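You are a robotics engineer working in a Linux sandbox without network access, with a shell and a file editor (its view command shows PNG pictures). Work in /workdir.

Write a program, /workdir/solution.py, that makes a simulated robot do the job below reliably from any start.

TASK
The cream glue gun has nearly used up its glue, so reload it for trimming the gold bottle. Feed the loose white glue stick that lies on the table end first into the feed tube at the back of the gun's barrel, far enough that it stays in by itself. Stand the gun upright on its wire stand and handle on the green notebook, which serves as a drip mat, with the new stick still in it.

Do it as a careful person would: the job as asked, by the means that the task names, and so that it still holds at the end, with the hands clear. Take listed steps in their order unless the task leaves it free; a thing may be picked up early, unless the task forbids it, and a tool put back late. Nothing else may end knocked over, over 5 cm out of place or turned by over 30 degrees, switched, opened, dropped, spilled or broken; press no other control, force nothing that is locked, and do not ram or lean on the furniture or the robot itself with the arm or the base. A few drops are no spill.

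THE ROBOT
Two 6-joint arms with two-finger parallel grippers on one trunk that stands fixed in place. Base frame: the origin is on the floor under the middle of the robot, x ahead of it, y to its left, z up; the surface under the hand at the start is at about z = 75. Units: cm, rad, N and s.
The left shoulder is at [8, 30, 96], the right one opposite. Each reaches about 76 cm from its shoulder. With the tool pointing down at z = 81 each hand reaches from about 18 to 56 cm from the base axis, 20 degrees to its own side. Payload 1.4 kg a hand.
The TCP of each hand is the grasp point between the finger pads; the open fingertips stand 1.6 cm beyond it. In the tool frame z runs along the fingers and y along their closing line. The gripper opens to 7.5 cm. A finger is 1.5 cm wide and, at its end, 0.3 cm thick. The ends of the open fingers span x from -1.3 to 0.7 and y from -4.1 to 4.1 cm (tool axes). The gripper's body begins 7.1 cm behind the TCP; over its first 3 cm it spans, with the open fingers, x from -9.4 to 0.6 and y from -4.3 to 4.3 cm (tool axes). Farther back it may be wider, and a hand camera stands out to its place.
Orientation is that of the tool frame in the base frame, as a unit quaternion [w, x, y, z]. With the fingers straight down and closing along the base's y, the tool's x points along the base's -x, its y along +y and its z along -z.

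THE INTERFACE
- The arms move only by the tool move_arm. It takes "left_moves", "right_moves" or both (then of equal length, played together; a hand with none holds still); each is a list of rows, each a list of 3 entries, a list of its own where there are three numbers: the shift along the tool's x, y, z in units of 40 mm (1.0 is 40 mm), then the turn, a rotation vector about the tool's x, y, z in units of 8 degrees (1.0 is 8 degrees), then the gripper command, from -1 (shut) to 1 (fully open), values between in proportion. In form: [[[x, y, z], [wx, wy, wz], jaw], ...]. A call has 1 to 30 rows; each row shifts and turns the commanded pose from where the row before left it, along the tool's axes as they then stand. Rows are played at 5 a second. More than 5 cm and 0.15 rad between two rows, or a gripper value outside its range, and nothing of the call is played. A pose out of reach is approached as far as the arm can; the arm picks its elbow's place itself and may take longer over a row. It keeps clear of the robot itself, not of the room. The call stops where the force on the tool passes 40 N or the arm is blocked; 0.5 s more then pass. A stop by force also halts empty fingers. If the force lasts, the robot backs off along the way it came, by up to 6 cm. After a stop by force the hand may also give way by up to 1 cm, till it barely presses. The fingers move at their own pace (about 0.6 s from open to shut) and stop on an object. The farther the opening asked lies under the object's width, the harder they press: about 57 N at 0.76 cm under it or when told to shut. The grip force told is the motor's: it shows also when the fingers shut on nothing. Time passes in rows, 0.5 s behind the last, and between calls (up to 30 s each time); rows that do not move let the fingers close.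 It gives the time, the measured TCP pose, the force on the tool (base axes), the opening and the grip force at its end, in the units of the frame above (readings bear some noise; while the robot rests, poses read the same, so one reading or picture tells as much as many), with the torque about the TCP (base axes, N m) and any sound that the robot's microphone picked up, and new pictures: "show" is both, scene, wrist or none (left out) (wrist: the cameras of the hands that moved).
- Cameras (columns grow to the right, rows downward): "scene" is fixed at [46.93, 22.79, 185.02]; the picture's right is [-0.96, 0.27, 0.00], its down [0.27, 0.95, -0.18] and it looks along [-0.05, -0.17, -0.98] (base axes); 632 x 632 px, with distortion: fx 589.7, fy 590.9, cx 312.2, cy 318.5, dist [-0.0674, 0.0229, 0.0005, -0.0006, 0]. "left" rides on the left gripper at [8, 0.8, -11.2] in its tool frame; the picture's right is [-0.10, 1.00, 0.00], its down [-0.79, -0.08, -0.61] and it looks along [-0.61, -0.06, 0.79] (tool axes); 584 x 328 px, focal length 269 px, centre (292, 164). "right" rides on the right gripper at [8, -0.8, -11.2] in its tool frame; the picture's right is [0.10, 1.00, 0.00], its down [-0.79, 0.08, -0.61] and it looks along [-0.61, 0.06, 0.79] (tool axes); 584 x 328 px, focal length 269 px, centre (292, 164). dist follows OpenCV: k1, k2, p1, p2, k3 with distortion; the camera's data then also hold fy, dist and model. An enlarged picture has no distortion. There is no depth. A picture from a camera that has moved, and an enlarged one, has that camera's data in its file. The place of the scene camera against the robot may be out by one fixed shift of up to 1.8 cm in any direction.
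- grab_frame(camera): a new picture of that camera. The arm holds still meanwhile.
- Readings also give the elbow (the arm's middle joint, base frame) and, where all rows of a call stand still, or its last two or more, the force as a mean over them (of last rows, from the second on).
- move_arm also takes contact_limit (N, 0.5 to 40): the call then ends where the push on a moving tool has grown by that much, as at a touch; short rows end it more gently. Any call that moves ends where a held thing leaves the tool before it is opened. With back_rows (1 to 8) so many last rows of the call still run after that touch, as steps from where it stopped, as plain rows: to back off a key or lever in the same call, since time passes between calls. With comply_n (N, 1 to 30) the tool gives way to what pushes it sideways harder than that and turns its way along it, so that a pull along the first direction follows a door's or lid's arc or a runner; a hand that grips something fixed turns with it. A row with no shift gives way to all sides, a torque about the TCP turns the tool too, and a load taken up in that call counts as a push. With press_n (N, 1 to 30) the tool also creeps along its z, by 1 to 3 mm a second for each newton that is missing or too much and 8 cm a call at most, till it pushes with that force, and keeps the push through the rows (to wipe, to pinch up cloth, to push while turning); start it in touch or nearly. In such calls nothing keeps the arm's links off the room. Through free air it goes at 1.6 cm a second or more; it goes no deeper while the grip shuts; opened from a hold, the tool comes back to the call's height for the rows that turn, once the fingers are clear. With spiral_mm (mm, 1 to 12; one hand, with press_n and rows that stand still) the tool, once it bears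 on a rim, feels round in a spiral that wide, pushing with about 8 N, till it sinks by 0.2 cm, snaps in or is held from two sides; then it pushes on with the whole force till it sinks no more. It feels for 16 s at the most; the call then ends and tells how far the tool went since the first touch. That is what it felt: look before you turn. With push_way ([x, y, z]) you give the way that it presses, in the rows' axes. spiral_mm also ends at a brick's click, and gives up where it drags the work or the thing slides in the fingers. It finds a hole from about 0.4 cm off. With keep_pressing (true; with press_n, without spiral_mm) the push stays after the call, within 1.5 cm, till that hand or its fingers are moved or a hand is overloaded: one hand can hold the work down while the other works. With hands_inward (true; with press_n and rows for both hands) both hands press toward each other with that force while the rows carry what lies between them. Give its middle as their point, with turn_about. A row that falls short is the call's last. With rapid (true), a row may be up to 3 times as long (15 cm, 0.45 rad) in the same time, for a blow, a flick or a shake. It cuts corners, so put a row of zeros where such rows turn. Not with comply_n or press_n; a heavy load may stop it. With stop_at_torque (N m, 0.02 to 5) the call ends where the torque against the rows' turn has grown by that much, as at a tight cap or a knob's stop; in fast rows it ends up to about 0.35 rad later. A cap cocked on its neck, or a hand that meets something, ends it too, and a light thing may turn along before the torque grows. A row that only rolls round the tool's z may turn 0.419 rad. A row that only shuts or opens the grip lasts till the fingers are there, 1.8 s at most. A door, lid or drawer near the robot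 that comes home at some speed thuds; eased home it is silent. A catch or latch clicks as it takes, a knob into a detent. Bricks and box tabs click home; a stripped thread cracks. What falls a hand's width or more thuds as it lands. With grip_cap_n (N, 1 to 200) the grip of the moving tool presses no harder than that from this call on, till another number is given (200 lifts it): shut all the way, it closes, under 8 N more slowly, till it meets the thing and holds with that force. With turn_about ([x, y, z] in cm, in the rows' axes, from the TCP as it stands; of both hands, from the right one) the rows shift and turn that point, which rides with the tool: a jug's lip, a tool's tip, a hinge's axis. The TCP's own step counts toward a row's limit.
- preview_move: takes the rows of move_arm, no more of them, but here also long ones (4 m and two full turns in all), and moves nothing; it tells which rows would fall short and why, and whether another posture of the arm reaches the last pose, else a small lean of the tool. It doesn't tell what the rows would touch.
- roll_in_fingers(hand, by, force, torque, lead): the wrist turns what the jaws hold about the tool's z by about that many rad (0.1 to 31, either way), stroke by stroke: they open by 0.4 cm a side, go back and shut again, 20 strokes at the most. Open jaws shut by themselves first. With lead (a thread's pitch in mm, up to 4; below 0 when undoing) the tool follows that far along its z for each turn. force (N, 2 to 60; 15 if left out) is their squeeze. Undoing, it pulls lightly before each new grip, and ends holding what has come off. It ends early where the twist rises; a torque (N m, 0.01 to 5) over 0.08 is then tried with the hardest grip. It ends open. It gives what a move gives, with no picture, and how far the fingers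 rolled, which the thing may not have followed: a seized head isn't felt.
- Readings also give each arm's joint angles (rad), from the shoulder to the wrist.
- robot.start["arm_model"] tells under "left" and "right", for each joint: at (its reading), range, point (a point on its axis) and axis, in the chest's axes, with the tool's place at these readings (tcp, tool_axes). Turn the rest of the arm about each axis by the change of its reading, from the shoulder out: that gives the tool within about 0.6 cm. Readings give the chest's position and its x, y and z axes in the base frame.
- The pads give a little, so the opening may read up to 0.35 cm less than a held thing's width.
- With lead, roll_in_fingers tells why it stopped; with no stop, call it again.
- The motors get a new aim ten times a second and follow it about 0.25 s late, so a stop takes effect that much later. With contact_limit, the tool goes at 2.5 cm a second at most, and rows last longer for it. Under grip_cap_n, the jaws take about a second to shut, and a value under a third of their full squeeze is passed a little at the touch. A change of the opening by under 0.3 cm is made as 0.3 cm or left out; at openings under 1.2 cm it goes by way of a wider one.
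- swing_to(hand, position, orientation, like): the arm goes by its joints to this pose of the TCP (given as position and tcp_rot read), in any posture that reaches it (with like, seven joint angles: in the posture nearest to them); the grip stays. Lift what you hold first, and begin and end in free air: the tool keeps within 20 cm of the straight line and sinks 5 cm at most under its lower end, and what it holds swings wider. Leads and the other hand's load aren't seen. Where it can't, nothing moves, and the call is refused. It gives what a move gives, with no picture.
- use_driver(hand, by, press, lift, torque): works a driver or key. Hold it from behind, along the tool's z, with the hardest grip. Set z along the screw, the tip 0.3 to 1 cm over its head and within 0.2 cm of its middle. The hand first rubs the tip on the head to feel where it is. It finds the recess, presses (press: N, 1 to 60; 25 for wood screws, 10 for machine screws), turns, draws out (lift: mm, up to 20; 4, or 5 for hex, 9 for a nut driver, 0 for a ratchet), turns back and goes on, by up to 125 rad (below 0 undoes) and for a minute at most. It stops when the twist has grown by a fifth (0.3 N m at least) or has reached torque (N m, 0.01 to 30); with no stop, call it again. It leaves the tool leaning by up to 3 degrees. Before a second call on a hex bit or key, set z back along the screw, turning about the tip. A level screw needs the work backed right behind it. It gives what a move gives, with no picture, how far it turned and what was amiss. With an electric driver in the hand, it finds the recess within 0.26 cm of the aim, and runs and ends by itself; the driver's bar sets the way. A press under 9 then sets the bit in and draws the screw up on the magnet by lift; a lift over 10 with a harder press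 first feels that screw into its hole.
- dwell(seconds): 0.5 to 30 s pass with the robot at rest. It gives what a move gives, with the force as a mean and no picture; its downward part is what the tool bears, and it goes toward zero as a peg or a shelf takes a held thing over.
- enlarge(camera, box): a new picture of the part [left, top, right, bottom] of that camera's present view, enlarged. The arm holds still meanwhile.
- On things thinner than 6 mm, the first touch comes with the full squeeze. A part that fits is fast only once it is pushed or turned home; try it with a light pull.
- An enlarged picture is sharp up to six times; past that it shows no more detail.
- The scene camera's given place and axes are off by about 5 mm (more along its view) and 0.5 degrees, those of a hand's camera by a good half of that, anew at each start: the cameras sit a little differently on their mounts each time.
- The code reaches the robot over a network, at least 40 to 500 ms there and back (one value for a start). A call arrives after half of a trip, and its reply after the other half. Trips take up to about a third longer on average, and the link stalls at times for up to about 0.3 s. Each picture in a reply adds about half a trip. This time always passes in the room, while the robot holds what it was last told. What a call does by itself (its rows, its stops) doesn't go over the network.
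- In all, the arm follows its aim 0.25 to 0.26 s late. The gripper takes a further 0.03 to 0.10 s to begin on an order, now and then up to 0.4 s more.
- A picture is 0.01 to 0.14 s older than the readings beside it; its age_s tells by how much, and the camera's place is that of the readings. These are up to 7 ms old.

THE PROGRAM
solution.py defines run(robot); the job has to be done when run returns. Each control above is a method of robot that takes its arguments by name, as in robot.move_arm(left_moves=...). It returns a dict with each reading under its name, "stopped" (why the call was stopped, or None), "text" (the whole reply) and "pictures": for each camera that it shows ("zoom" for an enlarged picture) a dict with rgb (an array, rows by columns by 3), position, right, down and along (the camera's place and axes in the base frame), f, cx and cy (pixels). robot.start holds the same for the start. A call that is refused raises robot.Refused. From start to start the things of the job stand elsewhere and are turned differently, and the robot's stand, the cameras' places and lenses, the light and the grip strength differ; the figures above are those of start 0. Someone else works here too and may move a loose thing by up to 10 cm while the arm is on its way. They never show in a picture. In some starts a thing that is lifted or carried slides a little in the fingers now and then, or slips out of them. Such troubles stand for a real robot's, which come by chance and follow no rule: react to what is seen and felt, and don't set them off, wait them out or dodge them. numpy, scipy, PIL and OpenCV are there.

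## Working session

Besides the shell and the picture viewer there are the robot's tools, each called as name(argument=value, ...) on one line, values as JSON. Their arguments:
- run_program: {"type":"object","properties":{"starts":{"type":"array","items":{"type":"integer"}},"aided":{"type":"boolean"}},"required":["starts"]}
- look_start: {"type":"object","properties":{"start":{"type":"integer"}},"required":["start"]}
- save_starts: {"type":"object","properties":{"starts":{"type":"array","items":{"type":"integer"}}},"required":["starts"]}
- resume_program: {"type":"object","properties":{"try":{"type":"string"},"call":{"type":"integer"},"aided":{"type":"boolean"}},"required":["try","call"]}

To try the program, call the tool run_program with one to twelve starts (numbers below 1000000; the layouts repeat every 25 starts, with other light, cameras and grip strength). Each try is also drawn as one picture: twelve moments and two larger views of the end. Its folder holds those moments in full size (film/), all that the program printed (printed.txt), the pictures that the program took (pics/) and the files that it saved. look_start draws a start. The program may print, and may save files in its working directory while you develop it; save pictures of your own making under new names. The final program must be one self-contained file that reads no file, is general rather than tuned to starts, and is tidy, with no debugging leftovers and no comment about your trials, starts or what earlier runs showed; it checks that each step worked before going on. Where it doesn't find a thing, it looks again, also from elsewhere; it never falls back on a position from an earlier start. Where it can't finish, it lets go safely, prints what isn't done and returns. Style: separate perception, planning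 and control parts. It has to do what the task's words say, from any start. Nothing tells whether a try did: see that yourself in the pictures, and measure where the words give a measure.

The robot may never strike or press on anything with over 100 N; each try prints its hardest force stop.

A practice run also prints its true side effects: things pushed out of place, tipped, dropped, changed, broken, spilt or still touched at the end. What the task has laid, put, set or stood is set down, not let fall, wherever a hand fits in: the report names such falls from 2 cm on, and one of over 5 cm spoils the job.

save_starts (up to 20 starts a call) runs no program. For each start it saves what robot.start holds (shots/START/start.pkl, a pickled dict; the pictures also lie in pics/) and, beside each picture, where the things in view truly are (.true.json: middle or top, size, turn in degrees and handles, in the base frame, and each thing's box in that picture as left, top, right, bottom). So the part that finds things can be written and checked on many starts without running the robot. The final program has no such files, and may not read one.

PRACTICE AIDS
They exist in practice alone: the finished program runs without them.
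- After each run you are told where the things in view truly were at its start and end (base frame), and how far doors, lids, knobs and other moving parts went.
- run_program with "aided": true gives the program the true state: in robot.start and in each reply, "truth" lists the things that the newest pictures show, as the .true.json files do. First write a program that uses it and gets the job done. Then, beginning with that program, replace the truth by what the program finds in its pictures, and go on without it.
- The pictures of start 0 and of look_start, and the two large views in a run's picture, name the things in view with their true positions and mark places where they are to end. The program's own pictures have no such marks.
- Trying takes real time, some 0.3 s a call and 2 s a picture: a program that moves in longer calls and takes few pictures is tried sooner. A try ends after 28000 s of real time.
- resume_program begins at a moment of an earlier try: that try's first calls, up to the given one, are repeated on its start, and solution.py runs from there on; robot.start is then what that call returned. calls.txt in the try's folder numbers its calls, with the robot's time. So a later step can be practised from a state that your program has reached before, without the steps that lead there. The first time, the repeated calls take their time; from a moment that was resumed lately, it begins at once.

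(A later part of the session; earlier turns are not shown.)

run_program(starts=[213,239,263,273,107,399,266,251,242,125,296,262], aided=true)

```text
start 213: the program ran to its end; ended at 181 s after 129 calls; force stops 0; side effects: none; picture: runs/036_start213/film.png
truly, at the start (base frame, cm): glue stick middle [50.0, -22.0, 75.5], turned 0.0 degrees; glue gun feed tube top [57.0, -1.2, 84.9], turned 0.0 degrees; glue gun middle [57.0, -2.3, 81.4], turned -90.0 degrees; notebook middle [44.7, 28.7, 75.6], turned 160.0 degrees; wooden gift tag middle [64.5, -34.0, 75.1], turned -78.0 degrees; heat switch middle [55.3, -4.5, 82.0], slid to 0.0 (shut 0.0, open 0.6); box lid middle [67.5, -46.0, 80.2], turned -84.0 degrees; glue gun trigger middle [57.0, -3.4, 79.4], slid to -0.0 (shut 0.0, open 1.4); wire stand middle [57.0, 4.2, 76.0], turned to -0.0 degrees (shut 0.0, open 62.0); gift box middle [67.5, -46.0, 77.6], turned -84.0 degrees; red satin ribbon middle [70.0, -21.6, 75.2], its own corners [[58.4, -20.2, 75.0], [58.7, -23.9, 75.0], [81.4, -22.5, 75.7], [81.4, -19.2, 75.1]], 100% lying open; silver rhinestone strip middle [70.2, 13.0, 75.1], its own corners [[59.6, 16.7, 75.1], [59.2, 15.2, 75.1], [81.1, 10.1, 75.1], [81.5, 11.6, 75.1]], 100% lying open; gold rhinestone strip middle [71.4, -15.9, 75.1], its own corners [[60.1, -16.8, 75.1], [60.3, -18.2, 75.1], [82.9, -15.7, 75.1], [82.7, -14.2, 75.1]], 100% lying open; gold rosette middle [77.5, -26.0, 75.4], turned -80.0 degrees; glue stick cup middle [66.5, -58.5, 78.0], turned -90.0 degrees; silver rosette middle [80.0, -30.5, 75.4], turned -60.0 degrees
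truly, at the end (base frame, cm): glue stick middle [47.2, 30.9, 88.8], turned -106.0 degrees; glue gun feed tube top [43.9, 28.2, 86.2], turned 131.0 degrees; glue gun middle [44.7, 28.9, 82.7], turned 41.0 degrees; notebook middle [44.7, 28.7, 75.6], turned 160.0 degrees; glue gun trigger middle [45.6, 29.6, 80.7], slid to -0.0 (shut 0.0, open 1.4); wire stand middle [39.8, 24.6, 77.3], turned to -0.0 degrees (shut 0.0, open 62.0); box lid middle [67.5, -46.0, 80.2], turned -84.0 degrees
truly, parts that move: heat switch slides from 0 (shut) to 6 (open) mm: 0 at the start, 0 to 0 on the way, 0 at the end; glue gun trigger slides from 0 (shut) to 14 (open) mm: -0 at the start, -0 to -0 on the way, -0 at the end; wire stand turns from 0 (shut) to 62 (open) degrees: -0 at the start, -0 to 0.2 on the way, -0 at the end
Done: the stick is 3.9 cm deep in the gun, which stands on the notebook.

start 239: the program ran to its end; ended at 147 s after 128 calls; force stops 0; side effects: none; picture: runs/036_start239/film.png
truly, at the start (base frame, cm): glue stick middle [55.0, -27.0, 75.5], turned 0.0 degrees; glue gun feed tube top [62.0, -6.2, 84.9], turned 0.0 degrees; glue gun middle [62.0, -7.3, 81.4], turned -90.0 degrees; notebook middle [71.3, 35.8, 75.7], turned -82.0 degrees; glue gun trigger middle [62.0, -8.4, 79.4], slid to -0.0 (shut 0.0, open 1.4); wooden gift tag middle [69.5, -39.0, 75.1], turned -78.0 degrees; red satin ribbon middle [75.0, -26.6, 75.2], its own corners [[63.4, -25.2, 75.0], [63.7, -28.9, 75.0], [86.4, -27.5, 75.7], [86.4, -24.2, 75.1]], 100% lying open; wire stand middle [62.0, -0.8, 76.0], turned to -0.0 degrees (shut 0.0, open 62.0); box lid middle [72.5, -51.0, 80.2], turned -84.0 degrees; gold rhinestone strip middle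 [76.4, -20.9, 75.1], its own corners [[65.1, -21.8, 75.1], [65.3, -23.2, 75.1], [87.9, -20.7, 75.1], [87.7, -19.2, 75.1]], 100% lying open; gift box middle [72.5, -51.0, 77.6], turned -84.0 degrees; silver rhinestone strip middle [75.2, 8.0, 75.1], its own corners [[64.6, 11.7, 75.1], [64.2, 10.2, 75.1], [86.1, 5.1, 75.1], [86.5, 6.6, 75.1]], 100% lying open; gold rosette middle [82.5, -31.0, 75.4], turned -80.0 degrees
truly, at the end (base frame, cm): glue stick middle [75.8, 33.8, 88.9], turned 114.0 degrees; glue gun feed tube top [71.4, 35.4, 86.2], turned 70.0 degrees; glue gun middle [72.4, 35.0, 82.7], turned -20.0 degrees; notebook middle [71.3, 35.8, 75.7], turned -82.0 degrees; wire stand middle [66.4, 37.3, 77.3], turned to -0.0 degrees (shut 0.0, open 62.0)
truly, parts that move: glue gun trigger slides from 0 (shut) to 14 (open) mm: -0 at the start, -0 to -0 on the way, -0 at the end; wire stand turns from 0 (shut) to 62 (open) degrees: -0 at the start, -0 to 0.4 on the way, -0 at the end; heat switch slides from 0 (shut) to 6 (open) mm: 0 at the start, 0 to 0 on the way, 0 at the end; red socket switch turns from -11 (shut) to 11 (open) degrees: 11 at the start, 11 to 11 on the way, 11 at the end; dial turns from 0 (shut) to 355 (open) degrees: 0 at the start, 0 to 0 on the way, 0 at the end
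Done: the stick is 3.7 cm deep in the gun, which stands on the notebook.

start 263: the program ran to its end; ended at 181 s after 131 calls; force stops 0; side effects: none; picture: runs/036_start263/film.png
truly, at the start (base frame, cm): glue stick middle [50.0, -22.0, 75.5], turned 0.0 degrees; glue gun feed tube top [57.0, -1.2, 84.9], turned 0.0 degrees; glue gun middle [57.0, -2.3, 81.4], turned -90.0 degrees; notebook middle [44.7, 28.7, 75.6], turned 160.0 degrees; wooden gift tag middle [64.5, -34.0, 75.1], turned -78.0 degrees; heat switch middle [55.3, -4.5, 82.0], slid to 0.0 (shut 0.0, open 0.6); glue gun trigger middle [57.0, -3.4, 79.4], slid to -0.0 (shut 0.0, open 1.4); box lid middle [67.5, -46.0, 80.2], turned -84.0 degrees; wire stand middle [57.0, 4.2, 76.0], turned to -0.0 degrees (shut 0.0, open 62.0); red satin ribbon middle [70.0, -21.6, 75.2], its own corners [[58.4, -20.2, 75.0], [58.7, -23.9, 75.0], [81.4, -22.5, 75.7], [81.4, -19.2, 75.1]], 100% lying open; gift box middle [67.5, -46.0, 77.6], turned -84.0 degrees; gold rhinestone strip middle [71.4, -15.9, 75.1], its own corners [[60.1, -16.8, 75.1], [60.3, -18.2, 75.1], [82.9, -15.7, 75.1], [82.7, -14.2, 75.1]], 100% lying open; silver rhinestone strip middle [70.2, 13.0, 75.1], its own corners [[59.6, 16.7, 75.1], [59.2, 15.2, 75.1], [81.1, 10.1, 75.1], [81.5, 11.6, 75.1]], 100% lying open; gold rosette middle [77.5, -26.0, 75.4], turned -80.0 degrees; glue stick cup middle [66.5, -58.5, 78.0], turned -90.0 degrees; silver rosette middle [80.0, -30.5, 75.4], turned -60.0 degrees
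truly, at the end (base frame, cm): glue stick middle [47.5, 31.0, 88.9], turned -44.0 degrees; glue gun feed tube top [44.2, 28.1, 86.2], turned 132.0 degrees; glue gun middle [45.0, 28.8, 82.7], turned 42.0 degrees; notebook middle [44.7, 28.7, 75.6], turned 160.0 degrees; heat switch middle [47.8, 29.1, 83.3], slid to 0.0 (shut 0.0, open 0.6); glue gun trigger middle [45.9, 29.6, 80.7], slid to -0.0 (shut 0.0, open 1.4); wire stand middle [40.2, 24.5, 77.3], turned to 0.1 degrees (shut 0.0, open 62.0); box lid middle [67.5, -46.0, 80.2], turned -84.0 degrees
truly, parts that move: heat switch slides from 0 (shut) to 6 (open) mm: 0 at the start, 0 to 0 on the way, 0 at the end; glue gun trigger slides from 0 (shut) to 14 (open) mm: -0 at the start, -0 to -0 on the way, -0 at the end; wire stand turns from 0 (shut) to 62 (open) degrees: -0 at the start, -0 to 0.1 on the way, 0.1 at the end
Done: the stick is 3.7 cm deep in the gun, which stands on the notebook.

start 273: the program ran to its end; ended at 269 s after 187 calls; force stops 0; side effects: none; picture: runs/036_start273/film.png
truly, at the start (base frame, cm): glue stick middle [50.0, -22.0, 75.5], turned 0.0 degrees; glue gun feed tube top [57.0, -1.2, 84.9], turned 0.0 degrees; glue gun middle [57.0, -2.3, 81.4], turned -90.0 degrees; notebook middle [46.4, 28.5, 75.6], turned 112.0 degrees; wooden gift tag middle [64.5, -34.0, 75.1], turned -78.0 degrees; heat switch middle [55.3, -4.5, 82.0], slid to 0.0 (shut 0.0, open 0.6); glue gun trigger middle [57.0, -3.4, 79.4], slid to -0.0 (shut 0.0, open 1.4); box lid middle [67.5, -46.0, 80.2], turned -84.0 degrees; wire stand middle [57.0, 4.2, 76.0], turned to -0.0 degrees (shut 0.0, open 62.0); red satin ribbon middle [70.0, -21.6, 75.2],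 its own corners [[58.4, -20.2, 75.0], [58.7, -23.9, 75.0], [81.4, -22.5, 75.7], [81.4, -19.2, 75.1]], 100% lying open; gold rhinestone strip middle [71.4, -15.9, 75.1], its own corners [[60.1, -16.8, 75.1], [60.3, -18.2, 75.1], [82.9, -15.7, 75.1], [82.7, -14.2, 75.1]], 100% lying open; silver rhinestone strip middle [70.2, 13.0, 75.1], its own corners [[59.6, 16.7, 75.1], [59.2, 15.2, 75.1], [81.1, 10.1, 75.1], [81.5, 11.6, 75.1]], 100% lying open; gold rosette middle [77.5, -26.0, 75.4], turned -80.0 degrees; glue stick cup middle [66.5, -58.5, 78.0], turned -90.0 degrees; silver rosette middle [80.0, -30.5, 75.4], turned -60.0 degrees
truly, at the end (base frame, cm): glue stick middle [50.6, 28.4, 88.9], turned -127.0 degrees; glue gun feed tube top [46.0, 28.7, 86.2], turned 85.0 degrees; glue gun middle [47.1, 28.6, 82.7], turned -5.0 degrees; notebook middle [46.4, 28.5, 75.6], turned 112.0 degrees; wire stand middle [40.7, 29.2, 77.3], turned to -0.0 degrees (shut 0.0, open 62.0); heat switch middle [49.2, 26.8, 83.3], slid to 0.0 (shut 0.0, open 0.6); glue gun trigger middle [48.3, 28.5, 80.7], slid to -0.0 (shut 0.0, open 1.4); box lid middle [67.5, -46.0, 80.2], turned -84.0 degrees; wooden gift tag middle [64.5, -34.0, 75.1], turned -78.0 degrees
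truly, parts that move: heat switch slides from 0 (shut) to 6 (open) mm: 0 at the start, 0 to 0 on the way, 0 at the end; glue gun trigger slides from 0 (shut) to 14 (open) mm: -0 at the start, -0 to -0 on the way, -0 at the end; wire stand turns from 0 (shut) to 62 (open) degrees: -0 at the start, -0 to 0.7 on the way, -0 at the end
Trouble: the glue gun has slipped out of the fingers.
Done: the stick is 3.6 cm deep in the gun, which stands on the notebook.

start 107: the program ran to its end; ended at 126 s after 113 calls; force stops 0; side effects: none; picture: runs/036_start107/film.png
truly, at the start (base frame, cm): glue stick middle [50.0, -27.0, 75.5], turned 0.0 degrees; glue gun feed tube top [57.0, -6.2, 84.9], turned 0.0 degrees; glue gun middle [57.0, -7.3, 81.4], turned -90.0 degrees; notebook middle [47.5, 31.4, 75.6], turned -48.0 degrees; glue gun trigger middle [57.0, -8.4, 79.4], slid to -0.0 (shut 0.0, open 1.4); wooden gift tag middle [64.5, -39.0, 75.1], turned -78.0 degrees; red satin ribbon middle [70.0, -26.6, 75.2], its own corners [[58.4, -25.2, 75.0], [58.7, -28.9, 75.0], [81.4, -27.5, 75.7], [81.4, -24.2, 75.1]], 100% lying open; gold rhinestone strip middle [71.4, -20.9, 75.1], its own corners [[60.1, -21.8, 75.1], [60.3, -23.2, 75.1], [82.9, -20.7, 75.1], [82.7, -19.2, 75.1]], 100% lying open; box lid middle [67.5, -51.0, 80.2], turned -84.0 degrees; wire stand middle [57.0, -0.8, 76.0], turned to -0.0 degrees (shut 0.0, open 62.0); gift box middle [67.5, -51.0, 77.6], turned -84.0 degrees; silver rhinestone strip middle [70.2, 8.0, 75.1], its own corners [[59.6, 11.7, 75.1], [59.2, 10.2, 75.1], [81.1, 5.1, 75.1], [81.5, 6.6, 75.1]], 100% lying open; gold rosette middle [77.5, -31.0, 75.4], turned -80.0 degrees; silver rosette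 middle [80.0, -35.5, 75.4], turned -60.0 degrees; glue stick cup middle [66.5, -63.5, 78.0], turned -90.0 degrees
truly, at the end (base frame, cm): glue stick middle [52.3, 32.6, 88.8], turned 163.0 degrees; glue gun feed tube top [47.9, 31.4, 86.2], turned 105.0 degrees; glue gun middle [49.0, 31.7, 82.7], turned 15.0 degrees; notebook middle [47.5, 31.4, 75.6], turned -48.0 degrees; heat switch middle [51.5, 30.7, 83.3], slid to 0.0 (shut 0.0, open 0.6); glue gun trigger middle [50.1, 32.0, 80.7], slid to -0.0 (shut 0.0, open 1.4); wire stand middle [42.7, 30.1, 77.3], turned to -0.0 degrees (shut 0.0, open 62.0); box lid middle [67.5, -51.0, 80.2], turned -84.0 degrees; wooden gift tag middle [64.5, -39.0, 75.1], turned -78.0 degrees
truly, parts that move: glue gun trigger slides from 0 (shut) to 14 (open) mm: -0 at the start, -0 to -0 on the way, -0 at the end; wire stand turns from 0 (shut) to 62 (open) degrees: -0 at the start, -0 to 0.6 on the way, -0 at the end; heat switch slides from 0 (shut) to 6 (open) mm: 0 at the start, 0 to 0 on the way, 0 at the end
Done: the stick is 3.7 cm deep in the gun, which stands on the notebook.

start 399: the program ran to its end; ended at 161 s after 116 calls; force stops 0; side effects: none; picture: runs/036_start399/film.png
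truly, at the start (base frame, cm): glue stick middle [55.0, -27.0, 75.5], turned 0.0 degrees; glue gun feed tube top [62.0, -6.2, 84.9], turned 0.0 degrees; glue gun middle [62.0, -7.3, 81.4], turned -90.0 degrees; notebook middle [67.3, 37.7, 75.6], turned 95.0 degrees; glue gun trigger middle [62.0, -8.4, 79.4], slid to -0.0 (shut 0.0, open 1.4); wooden gift tag middle [69.5, -39.0, 75.1], turned -78.0 degrees; red satin ribbon middle [75.0, -26.6, 75.2], its own corners [[63.4, -25.2, 75.0], [63.7, -28.9, 75.0], [86.4, -27.5, 75.7], [86.4, -24.2, 75.1]], 100% lying open; wire stand middle [62.0, -0.8, 76.0], turned to -0.0 degrees (shut 0.0, open 62.0); box lid middle [72.5, -51.0, 80.2], turned -84.0 degrees; gold rhinestone strip middle [76.4, -20.9, 75.1], its own corners [[65.1, -21.8, 75.1], [65.3, -23.2, 75.1], [87.9, -20.7, 75.1], [87.7, -19.2, 75.1]], 100% lying open; gift box middle [72.5, -51.0, 77.6], turned -84.0 degrees; silver rhinestone strip middle [75.2, 8.0, 75.1], its own corners [[64.6, 11.7, 75.1], [64.2, 10.2, 75.1], [86.1, 5.1, 75.1], [86.5, 6.6, 75.1]], 100% lying open; gold rosette middle [82.5, -31.0, 75.4], turned -80.0 degrees
truly, at the end (base frame, cm): glue stick middle [71.4, 36.4, 88.9], turned 84.0 degrees; glue gun feed tube top [67.3, 38.2, 86.2], turned 66.0 degrees; glue gun middle [68.3, 37.8, 82.7], turned -24.0 degrees; notebook middle [67.3, 37.7, 75.6], turned 95.0 degrees; wire stand middle [62.4, 40.4, 77.3], turned to -0.0 degrees (shut 0.0, open 62.0); heat switch middle [69.7, 35.4, 83.3], slid to 0.0 (shut 0.0, open 0.6); glue gun trigger middle [69.4, 37.3, 80.7], slid to -0.0 (shut 0.0, open 1.4)
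truly, parts that move: glue gun trigger slides from 0 (shut) to 14 (open) mm: -0 at the start, -0 to -0 on the way, -0 at the end; wire stand turns from 0 (shut) to 62 (open) degrees: -0 at the start, -0 to 0.1 on the way, -0 at the end; heat switch slides from 0 (shut) to 6 (open) mm: 0 at the start, 0 to 0 on the way, 0 at the end; dial turns from 0 (shut) to 355 (open) degrees: 0 at the start, 0 to 0 on the way, 0 at the end
Done: the stick is 3.8 cm deep in the gun, which stands on the notebook.

start 266: the program ran to its end; ended at 149 s after 125 calls; force stops 0; side effects: none; picture: runs/036_start266/film.png
truly, at the start (base frame, cm): glue stick middle [50.0, -22.0, 75.5], turned 0.0 degrees; glue gun feed tube top [57.0, -1.2, 84.9], turned 0.0 degrees; glue gun middle [57.0, -2.3, 81.4], turned -90.0 degrees; notebook middle [51.1, 33.8, 75.6], turned -165.0 degrees; wooden gift tag middle [64.5, -34.0, 75.1], turned -78.0 degrees; glue gun trigger middle [57.0, -3.4, 79.4], slid to -0.0 (shut 0.0, open 1.4); box lid middle [67.5, -46.0, 80.2], turned -84.0 degrees; wire stand middle [57.0, 4.2, 76.0], turned to -0.0 degrees (shut 0.0, open 62.0); red satin ribbon middle [70.0, -21.6, 75.2], its own corners [[58.4, -20.2, 75.0], [58.7, -23.9, 75.0], [81.4, -22.5, 75.7], [81.4, -19.2, 75.1]], 100% lying open; gift box middle [67.5, -46.0, 77.6], turned -84.0 degrees; gold rhinestone strip middle [71.4, -15.9, 75.1], its own corners [[60.1, -16.8, 75.1], [60.3, -18.2, 75.1], [82.9, -15.7, 75.1], [82.7, -14.2, 75.1]], 100% lying open; silver rhinestone strip middle [70.2, 13.0, 75.1], its own corners [[59.6, 16.7, 75.1], [59.2, 15.2, 75.1], [81.1, 10.1, 75.1], [81.5, 11.6, 75.1]], 100% lying open; gold rosette middle [77.5, -26.0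, 75.4], turned -80.0 degrees; glue stick cup middle [66.5, -58.5, 78.0], turned -90.0 degrees; silver rosette middle [80.0, -30.5, 75.4], turned -60.0 degrees
truly, at the end (base frame, cm): glue stick middle [54.1, 30.5, 88.8], turned 154.0 degrees; glue gun feed tube top [51.1, 33.6, 86.2], turned 44.0 degrees; glue gun middle [51.9, 32.9, 82.7], turned -46.0 degrees; notebook middle [51.1, 33.8, 75.6], turned -165.0 degrees; wire stand middle [47.4, 37.5, 77.3], turned to -0.0 degrees (shut 0.0, open 62.0); heat switch middle [52.2, 30.1, 83.3], slid to 0.0 (shut 0.0, open 0.6); glue gun trigger middle [52.7, 32.0, 80.7], slid to -0.0 (shut 0.0, open 1.4); box lid middle [67.5, -46.0, 80.2], turned -84.0 degrees; wooden gift tag middle [64.5, -34.0, 75.1], turned -78.0 degrees
truly, parts that move: glue gun trigger slides from 0 (shut) to 14 (open) mm: -0 at the start, -0 to -0 on the way, -0 at the end; wire stand turns from 0 (shut) to 62 (open) degrees: -0 at the start, -0 to 0.5 on the way, -0 at the end; heat switch slides from 0 (shut) to 6 (open) mm: 0 at the start, 0 to 0 on the way, 0 at the end; dial turns from 0 (shut) to 355 (open) degrees: 0 at the start, 0 to 0 on the way, 0 at the end
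Done: the stick is 3.8 cm deep in the gun, which stands on the notebook.

start 251: the program ran to its end; ended at 202 s after 134 calls; force stops 0; side effects: none; picture: runs/036_start251/film.png
truly, at the start (base frame, cm): glue stick middle [45.0, -27.0, 75.5], turned 0.0 degrees; glue gun feed tube top [52.0, -6.2, 84.9], turned 0.0 degrees; glue gun middle [52.0, -7.3, 81.4], turned -90.0 degrees; notebook middle [55.2, 37.8, 75.6], turned -155.0 degrees; heat switch middle [50.3, -9.5, 82.0], slid to 0.0 (shut 0.0, open 0.6); wooden gift tag middle [59.5, -39.0, 75.1], turned -78.0 degrees; glue gun trigger middle [52.0, -8.4, 79.4], slid to -0.0 (shut 0.0, open 1.4); red satin ribbon middle [65.0, -26.6, 75.2], its own corners [[53.4, -25.2, 75.0], [53.7, -28.9, 75.0], [76.4, -27.5, 75.7], [76.4, -24.2, 75.1]], 100% lying open; gold rhinestone strip middle [66.4, -20.9, 75.1], its own corners [[55.1, -21.8, 75.1], [55.3, -23.2, 75.1], [77.9, -20.7, 75.1], [77.7, -19.2, 75.1]], 100% lying open; box lid middle [62.5, -51.0, 80.2], turned -84.0 degrees; gift box middle [62.5, -51.0, 77.6], turned -84.0 degrees; wire stand middle [52.0, -0.8, 76.0], turned to -0.0 degrees (shut 0.0, open 62.0); gold rosette middle [72.5, -31.0, 75.4], turned -80.0 degrees; silver rhinestone strip middle [65.2, 8.0, 75.1], its own corners [[54.6, 11.7, 75.1], [54.2, 10.2, 75.1], [76.1, 5.1, 75.1], [76.5, 6.6, 75.1]], 100% lying open; silver rosette middle [75.0, -35.5, 75.4], turned -60.0 degrees; paint dish middle [72.0, 52.0, 76.7], turned -90.0 degrees
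truly, at the end (base frame, cm): glue stick middle [58.5, 35.2, 88.9], turned 114.0 degrees; glue gun feed tube top [55.0, 37.9, 86.2], turned 51.0 degrees; glue gun middle [55.9, 37.3, 82.7], turned -39.0 degrees; notebook middle [55.2, 37.8, 75.6], turned -155.0 degrees; wire stand middle [50.8, 41.3, 77.3], turned to -0.0 degrees (shut 0.0, open 62.0); heat switch middle [56.6, 34.6, 83.3], slid to 0.0 (shut 0.0, open 0.6); box lid middle [62.5, -51.0, 80.2], turned -84.0 degrees; wooden gift tag middle [59.5, -39.0, 75.1], turned -78.0 degrees; gift box middle [62.5, -51.0, 77.6], turned -84.0 degrees; glue stick cup middle [61.5, -63.5, 78.0], turned -90.0 degrees
truly, parts that move: heat switch slides from 0 (shut) to 6 (open) mm: 0 at the start, 0 to 0 on the way, 0 at the end; glue gun trigger slides from 0 (shut) to 14 (open) mm: -0 at the start, -0 to -0 on the way, -0 at the end; wire stand turns from 0 (shut) to 62 (open) degrees: -0 at the start, -0 to 0.9 on the way, -0 at the end; dial turns from 0 (shut) to 355 (open) degrees: 0 at the start, 0 to 0 on the way, 0 at the end
Trouble: the glue gun has slipped out of the fingers.
Done: the stick is 3.9 cm deep in the gun, which stands on the notebook.

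start 242: the program ran to its end; ended at 180 s after 131 calls; force stops 0; side effects: none; picture: runs/036_start242/film.png
truly, at the start (base frame, cm): glue stick middle [50.0, -22.0, 75.5], turned 0.0 degrees; glue gun feed tube top [57.0, -1.2, 84.9], turned 0.0 degrees; glue gun middle [57.0, -2.3, 81.4], turned -90.0 degrees; notebook middle [47.3, 42.3, 75.6], turned 167.0 degrees; wooden gift tag middle [64.5, -34.0, 75.1], turned -78.0 degrees; heat switch middle [55.3, -4.5, 82.0], slid to 0.0 (shut 0.0, open 0.6); glue gun trigger middle [57.0, -3.4, 79.4], slid to -0.0 (shut 0.0, open 1.4); box lid middle [67.5, -46.0, 80.2], turned -84.0 degrees; wire stand middle [57.0, 4.2, 76.0], turned to -0.0 degrees (shut 0.0, open 62.0); gift box middle [67.5, -46.0, 77.6], turned -84.0 degrees; red satin ribbon middle [70.0, -21.6, 75.2], its own corners [[58.4, -20.2, 75.0], [58.7, -23.9, 75.0], [81.4, -22.5, 75.7], [81.4, -19.2, 75.1]], 100% lying open; gold rhinestone strip middle [71.4, -15.9, 75.1], its own corners [[60.1, -16.8, 75.1], [60.3, -18.2, 75.1], [82.9, -15.7, 75.1], [82.7, -14.2, 75.1]], 100% lying open; silver rhinestone strip middle [70.2, 13.0, 75.1], its own corners [[59.6, 16.7, 75.1], [59.2, 15.2, 75.1], [81.1, 10.1, 75.1], [81.5, 11.6, 75.1]], 100% lying open; gold rosette middle [77.5, -26.0, 75.4], turned -80.0 degrees; glue stick cup middle [66.5, -58.5, 78.0], turned -90.0 degrees; silver rosette middle [80.0, -30.5, 75.4], turned -60.0 degrees
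truly, at the end (base frame, cm): glue stick middle [50.1, 45.7, 88.8], turned -160.0 degrees; glue gun feed tube top [47.1, 42.4, 86.2], turned 138.0 degrees; glue gun middle [47.9, 43.2, 82.7], turned 48.0 degrees; notebook middle [47.3, 42.3, 75.6], turned 167.0 degrees; heat switch middle [50.6, 43.7, 83.3], slid to 0.0 (shut 0.0, open 0.6); glue gun trigger middle [48.6, 44.1, 80.7], slid to -0.0 (shut 0.0, open 1.4); wire stand middle [43.6, 38.4, 77.3], turned to -0.0 degrees (shut 0.0, open 62.0); box lid middle [67.5, -46.0, 80.2], turned -84.0 degrees; wooden gift tag middle [64.5, -34.0, 75.1], turned -78.0 degrees
truly, parts that move: heat switch slides from 0 (shut) to 6 (open) mm: 0 at the start, 0 to 0 on the way, 0 at the end; glue gun trigger slides from 0 (shut) to 14 (open) mm: -0 at the start, -0 to -0 on the way, -0 at the end; wire stand turns from 0 (shut) to 62 (open) degrees: -0 at the start, -0 to 0.5 on the way, -0 at the end; dial turns from 0 (shut) to 355 (open) degrees: 0 at the start, 0 to 0 on the way, 0 at the end
Trouble: the glue gun has slipped out of the fingers.
Done: the stick is 3.9 cm deep in the gun, which stands on the notebook.

start 125: the program ran to its end; ended at 160 s after 110 calls; force stops 0; side effects: none; picture: runs/036_start125/film.png
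truly, at the start (base frame, cm): glue stick middle [50.0, -27.0, 75.5], turned 0.0 degrees; glue gun feed tube top [57.0, -6.2, 84.9], turned 0.0 degrees; glue gun middle [57.0, -7.3, 81.4], turned -90.0 degrees; notebook middle [54.6, 34.2, 75.6], turned 164.0 degrees; heat switch middle [55.3, -9.5, 82.0], slid to 0.0 (shut 0.0, open 0.6); glue gun trigger middle [57.0, -8.4, 79.4], slid to -0.0 (shut 0.0, open 1.4); wooden gift tag middle [64.5, -39.0, 75.1], turned -78.0 degrees; red satin ribbon middle [70.0, -26.6, 75.2], its own corners [[58.4, -25.2, 75.0], [58.7, -28.9, 75.0], [81.4, -27.5, 75.7], [81.4, -24.2, 75.1]], 100% lying open; gold rhinestone strip middle [71.4, -20.9, 75.1], its own corners [[60.1, -21.8, 75.1], [60.3, -23.2, 75.1], [82.9, -20.7, 75.1], [82.7, -19.2, 75.1]], 100% lying open; box lid middle [67.5, -51.0, 80.2], turned -84.0 degrees; wire stand middle [57.0, -0.8, 76.0], turned to -0.0 degrees (shut 0.0, open 62.0); gift box middle [67.5, -51.0, 77.6], turned -84.0 degrees; silver rhinestone strip middle [70.2, 8.0, 75.1], its own corners [[59.6, 11.7, 75.1], [59.2, 10.2, 75.1], [81.1, 5.1, 75.1], [81.5, 6.6, 75.1]], 100% lying open; gold rosette middle [77.5, -31.0, 75.4], turned -80.0 degrees; silver rosette middle [80.0, -35.5, 75.4], turned -60.0 degrees; glue stick cup middle [66.5, -63.5, 78.0], turned -90.0 degrees
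truly, at the end (base frame, cm): glue stick middle [57.5, 37.3, 88.7], turned 179.0 degrees; glue gun feed tube top [54.4, 34.2, 86.2], turned 136.0 degrees; glue gun middle [55.1, 35.0, 82.7], turned 46.0 degrees; notebook middle [54.6, 34.2, 75.6], turned 163.0 degrees; heat switch middle [57.8, 35.4, 83.3], slid to 0.0 (shut 0.0, open 0.6); glue gun trigger middle [55.9, 35.8, 80.7], slid to -0.0 (shut 0.0, open 1.4); wire stand middle [50.6, 30.4, 77.3], turned to -0.0 degrees (shut 0.0, open 62.0); box lid middle [67.5, -51.0, 80.2], turned -84.0 degrees; wooden gift tag middle [64.5, -39.0, 75.1], turned -78.0 degrees
truly, parts that move: heat switch slides from 0 (shut) to 6 (open) mm: 0 at the start, 0 to 0 on the way, 0 at the end; glue gun trigger slides from 0 (shut) to 14 (open) mm: -0 at the start, -0 to -0 on the way, -0 at the end; wire stand turns from 0 (shut) to 62 (open) degrees: -0 at the start, -0 to 1 on the way, -0 at the end; dial turns from 0 (shut) to 355 (open) degrees: 0 at the start, 0 to 0 on the way, 0 at the end
Done: the stick is 4.1 cm deep in the gun, which stands on the notebook.

start 296: the program ran to its end; ended at 170 s after 114 calls; force stops 0; side effects: none; picture: runs/036_start296/film.png
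truly, at the start (base frame, cm): glue stick middle [50.0, -27.0, 75.5], turned 0.0 degrees; glue gun feed tube top [57.0, -6.2, 84.9], turned 0.0 degrees; glue gun middle [57.0, -7.3, 81.4], turned -90.0 degrees; notebook middle [59.6, 31.3, 75.6], turned 67.0 degrees; glue gun trigger middle [57.0, -8.4, 79.4], slid to -0.0 (shut 0.0, open 1.4); wooden gift tag middle [64.5, -39.0, 75.1], turned -78.0 degrees; red satin ribbon middle [70.0, -26.6, 75.2], its own corners [[58.4, -25.2, 75.0], [58.7, -28.9, 75.0], [81.4, -27.5, 75.7], [81.4, -24.2, 75.1]], 100% lying open; gold rhinestone strip middle [71.4, -20.9, 75.1], its own corners [[60.1, -21.8, 75.1], [60.3, -23.2, 75.1], [82.9, -20.7, 75.1], [82.7, -19.2, 75.1]], 100% lying open; box lid middle [67.5, -51.0, 80.2], turned -84.0 degrees; wire stand middle [57.0, -0.8, 76.0], turned to -0.0 degrees (shut 0.0, open 62.0); gift box middle [67.5, -51.0, 77.6], turned -84.0 degrees; silver rhinestone strip middle [70.2, 8.0, 75.1], its own corners [[59.6, 11.7, 75.1], [59.2, 10.2, 75.1], [81.1, 5.1, 75.1], [81.5, 6.6, 75.1]], 100% lying open; gold rosette middle [77.5, -31.0, 75.4], turned -80.0 degrees; silver rosette middle [80.0, -35.5, 75.4], turned -60.0 degrees; glue stick cup middle [66.5, -63.5, 78.0], turned -90.0 degrees
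truly, at the end (base frame, cm): glue stick middle [62.7, 28.7, 88.8], turned 111.0 degrees; glue gun feed tube top [59.9, 32.2, 86.2], turned 38.0 degrees; glue gun middle [60.6, 31.4, 82.7], turned -52.0 degrees; notebook middle [59.6, 31.3, 75.6], turned 67.0 degrees; wire stand middle [56.6, 36.4, 77.3], turned to -0.0 degrees (shut 0.0, open 62.0); heat switch middle [60.6, 28.6, 83.3], slid to 0.0 (shut 0.0, open 0.6); glue gun trigger middle [61.3, 30.5, 80.7], slid to -0.0 (shut 0.0, open 1.4); box lid middle [67.5, -51.0, 80.2], turned -84.0 degrees; wooden gift tag middle [64.5, -39.0, 75.1], turned -78.0 degrees
truly, parts that move: glue gun trigger slides from 0 (shut) to 14 (open) mm: -0 at the start, -0 to -0 on the way, -0 at the end; wire stand turns from 0 (shut) to 62 (open) degrees: -0 at the start, -0 to 0.4 on the way, -0 at the end; heat switch slides from 0 (shut) to 6 (open) mm: 0 at the start, 0 to 0 on the way, 0 at the end; dial turns from 0 (shut) to 355 (open) degrees: 0 at the start, 0 to 0 on the way, 0 at the end
Done: the stick is 3.8 cm deep in the gun, which stands on the notebook.

start 262: the program ran to its end; ended at 122 s after 112 calls; force stops 0; side effects: none; picture: runs/036_start262/film.png
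truly, at the start (base frame, cm): glue stick middle [50.0, -27.0, 75.5], turned 0.0 degrees; glue gun feed tube top [57.0, -6.2, 84.9], turned 0.0 degrees; glue gun middle [57.0, -7.3, 81.4], turned -90.0 degrees; notebook middle [49.0, 37.8, 75.6], turned -89.0 degrees; glue gun trigger middle [57.0, -8.4, 79.4], slid to -0.0 (shut 0.0, open 1.4); wooden gift tag middle [64.5, -39.0, 75.1], turned -78.0 degrees; red satin ribbon middle [70.0, -26.6, 75.2], its own corners [[58.4, -25.2, 75.0], [58.7, -28.9, 75.0], [81.4, -27.5, 75.7], [81.4, -24.2, 75.1]], 100% lying open; gold rhinestone strip middle [71.4, -20.9, 75.1], its own corners [[60.1, -21.8, 75.1], [60.3, -23.2, 75.1], [82.9, -20.7, 75.1], [82.7, -19.2, 75.1]], 100% lying open; wire stand middle [57.0, -0.8, 76.0], turned to -0.0 degrees (shut 0.0, open 62.0); box lid middle [67.5, -51.0, 80.2], turned -84.0 degrees; gift box middle [67.5, -51.0, 77.6], turned -84.0 degrees; silver rhinestone strip middle [70.2, 8.0, 75.1], its own corners [[59.6, 11.7, 75.1], [59.2, 10.2, 75.1], [81.1, 5.1, 75.1], [81.5, 6.6, 75.1]], 100% lying open; gold rosette middle [77.5, -31.0, 75.4], turned -80.0 degrees; silver rosette middle [80.0, -35.5, 75.4], turned -60.0 degrees; glue stick cup middle [66.5, -63.5, 78.0], turned -90.0 degrees
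truly, at the end (base frame, cm): glue stick middle [53.0, 35.4, 88.8], turned 103.0 degrees; glue gun feed tube top [49.3, 37.6, 86.2], turned 60.0 degrees; glue gun middle [50.2, 37.0, 82.7], turned -30.0 degrees; notebook middle [49.0, 37.8, 75.6], turned -89.0 degrees; wire stand middle [44.6, 40.2, 77.3], turned to -0.0 degrees (shut 0.0, open 62.0); heat switch middle [51.3, 34.5, 83.3], slid to 0.0 (shut 0.0, open 0.6); glue gun trigger middle [51.2, 36.4, 80.7], slid to -0.0 (shut 0.0, open 1.4); box lid middle [67.5, -51.0, 80.2], turned -84.0 degrees; wooden gift tag middle [64.5, -39.0, 75.1], turned -78.0 degrees
truly, parts that move: glue gun trigger slides from 0 (shut) to 14 (open) mm: -0 at the start, -0 to -0 on the way, -0 at the end; wire stand turns from 0 (shut) to 62 (open) degrees: -0 at the start, -0 to 0.5 on the way, -0 at the end; heat switch slides from 0 (shut) to 6 (open) mm: 0 at the start, 0 to 0 on the way, 0 at the end; dial turns from 0 (shut) to 355 (open) degrees: 0 at the start, 0 to 0 on the way, 0 at the end
Done: the stick is 4.0 cm deep in the gun, which stands on the notebook.
```

```bash
cd /workdir; cp -r src bak/src_036; cd dev; export OMP_NUM_THREADS=1 OPENBLAS_NUM_THREADS=1; python3 ev.py 036 | grep -v "^     Done"; cd ..; python3 dev/final.py; cp solution.py bak/solution_037.py; df -h /workdir | tail -1
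```

```text
036_start107 114c 125s depth 3.78 tilt 0 z 82.7 feet 1.7 noz 1.2 yaw 105 stand -0.0 moved: red.ribbon 1.7/-2, gold.strip 0.9/2, silver.strip 1.1/-0
036_start125 111c 157s depth 3.93 tilt 0 z 82.7 feet 2.1 noz 0.8 yaw 136 stand -0.0 moved: red.ribbon 1.6/-2, gold.strip 0.7/2
036_start213 130c 180s depth 3.91 tilt 0 z 82.7 feet 1.8 noz 0.3 yaw 131 stand -0.0 moved: red.ribbon 1.2/-1, silver.strip 1.5/1
036_start239 129c 147s depth 3.60 tilt 0 z 82.7 feet 1.7 noz 1.0 yaw 70 stand -0.0 moved: red.ribbon 1.3/-1
036_start242 132c 178s depth 3.86 tilt 0 z 82.7 feet 2.1 noz 1.1 yaw 138 stand -0.0 moved: red.ribbon 0.8/-1, silver.strip 1.4/5
     Trouble: the glue gun has slipped out of the fingers. | Done: the stick is 3.9 cm deep in the gun, which stands on the notebook.
036_start251 135c 198s depth 3.79 tilt 0 z 82.7 feet 2.2 noz 0.6 yaw 51 stand -0.0 moved: red.ribbon 1.7/-2
     Trouble: the glue gun has slipped out of the fingers. | Done: the stick is 3.9 cm deep in the gun, which stands on the notebook.
036_start262 113c 121s depth 3.99 tilt 0 z 82.7 feet 1.5 noz 1.5 yaw 60 stand -0.0 moved: red.ribbon 1.4/-1, gold.strip 0.8/2, silver.strip 1.8/1
036_start263 132c 180s depth 3.83 tilt 0 z 82.7 feet 2.1 noz 0.2 yaw 132 stand 0.1 moved: red.ribbon 1.0/-1, gold.strip 0.8/2, silver.strip 1.5/1
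036_start266 126c 148s depth 3.94 tilt 0 z 82.7 feet 2.0 noz 1.2 yaw 44 stand -0.0 moved: 
036_start273 188c 268s depth 3.65 tilt 0 z 82.7 feet 2.1 noz 0.6 yaw 85 stand -0.0 moved: red.ribbon 3.4/2, gold.strip 0.9/3
     Trouble: the glue gun has slipped out of the fingers. | Done: the stick is 3.6 cm deep in the gun, which stands on the notebook.
036_start296 115c 167s depth 3.79 tilt 0 z 82.7 feet 1.3 noz 1.0 yaw 38 stand -0.0 moved: red.ribbon 1.5/-1, gold.strip 0.9/3
036_start399 117c 159s depth 3.77 tilt 0 z 82.7 feet 1.8 noz 1.1 yaw 66 stand -0.0 moved: red.ribbon 1.6/-2
undefined set()
1870 lines
/dev/vda        252G   18G   64G  22% /
```

```bash
cd /workdir; cmp solution.py bak/solution_037.py && echo same; python3 -c "import solution"; grep -n -i "say(\|truth\|open(\|pickle\|start [0-9]\|trial\|debug\|earlier run\|sleep\|dwell" solution.py; grep -n "print(" solution.py; grep -n "^import\|^from" solution.py; sed -n '/^class FeedGauge/,/^class Eyes/p' solution.py
```

```text
same
1758:                    print(f"Done: the stick is {self.depth:.1f} cm deep in the gun, which stands on the notebook.")
1761:                print(f"Trouble: {trouble}.")
1768:        print("Not done:", "the gun was not seen to stand on the notebook." if self.depth else
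7:from contextlib import suppress
8:from copy import copy
9:from dataclasses import dataclass
10:from itertools import product
12:import cv2
13:import numpy as np
14:from scipy import ndimage
15:from scipy.spatial import ConvexHull
16:from scipy.spatial.transform import Rotation
class FeedGauge:
    """Measures the held stick against the feed tube, with the scene camera and the hand's camera.

    Each camera sees the tube's collar and the stick at once, so neither's true place need be known.
    """

    def __init__(self, cameras, hand, gun, held, view):
        self.cameras, self.hand = cameras, hand
        self.gun = gun                  # as the scene camera has it
        self.held = held                # the stick in the tool's axes
        self.view = view                # the hand's last picture that showed it well, in the tool's axes
        self.skew = Pose([0, 0, 0])     # takes the hand's readings to the scene camera's frame
        self.locked = False

    @property
    def tube(self):
        """The tube's mouth, in the frame of the hand's readings."""
        return self.skew.inverse() @ self.gun @ TUBE

    @property
    def way(self):
        return self.tube.R[:, 1]

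    @property
    def tip(self):
        """The stick's tip now, in the tube's axes: aside, deep, up."""
        return (self.tube.inverse() @ self.hand.pose @ self.held)(STICK_TIP)

    def measure(self, with_stick=True):
        """Takes new pictures; tells whether they showed the collar and, if asked for, the stick.

        The stick may vanish against white ground. As it rides with the hand's camera, an earlier
        picture of that camera then serves as well.
        """
        scene = self.cameras.close_up("scene", self.gun(MOUTH), 5)
        landmarks = self.tube([EY, -5 * EY, -13.5 * EZ])
        wrist = self.cameras.close_up(self.hand.side, landmarks, 2 if self.locked else 3)
        searches = (False, True) if self.locked else (True,)
        self.locked = any(self._fit_tube(scene, wrist, search) for search in searches)
        if self.locked and with_stick:
            views = wrist.moved(self.hand.pose.inverse()), self.view
            self.locked = any(self._fit_stick(scene, view, search) for view in views for search in searches)
        return self.locked

    def _fit_tube(self, scene, wrist, search):
        gun = gun_from_above(scene, self.gun, 3.0 if search else 1.2).pose
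        collar = fit_outline([COLLAR], gun, [scene], [0.3, 0.3, 0, 0, 0, 0], (0.8, 0.4, 0.2))
        seen = gun_from_hand(wrist, self.skew.inverse() @ collar.pose, 3.5 if search else 1.0, collar.pose)
        near_collar = fit_outline([COLLAR], seen.pose, [wrist], [0.1] * 3 + [0] * 3, (0.2, 0.12))
        if min(seen.quality(), collar.quality(), near_collar.quality()) < 0.3:
            return False
        self.gun, self.skew = collar.pose, collar.pose @ near_collar.pose.inverse()
        return True

    def _fit_stick(self, scene, view, search):
        tool = self.skew @ self.hand.pose
        stick, wrist = tool @ self.held, view.moved(tool)
        aside, deep, up = self.tip
        tip_shows = deep < -0.4 or np.hypot(aside, up) > 1.5
        if search:
            shifts = steps_along(stick.R.T, [0.6, 2.0 * tip_shows, 0.8], 0.12)
            stick = slide_outline(STICK, stick, wrist, shifts, 0.12)
            stick = fit_outline(STICK, stick, [wrist], [0.3, 0, 0.3, 0.07, 0, 0.03], (0.3, 0.2)).pose
        sight = unit(stick(STICK_TIP) - wrist.pose.p)
        stick = slide_outline(STICK, stick, scene, steps_along([sight], [1.2 if search else 0.3], 0.06), 0.06)
        freedom = np.array([0.3, 0, 0.3, 0.07, 0, 0.07])
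        stick = fit_outline(STICK, stick, [scene, wrist], freedom, (0.25,), STICK_TIP).pose
        if tip_shows:
            stick, freedom[1] = slide_to_tip(stick, [scene, wrist]), 0.1
        fit = fit_outline(HELD_STICK, stick, [scene, wrist], freedom, (0.2, 0.15), STICK_TIP)
        if fit.quality(0, part=0) < 0.3 or fit.quality(1, part=0) < 0.5:
            return False
        self.held, self.view = tool.inverse() @ fit.pose, view
        return True


class Eyes:
```

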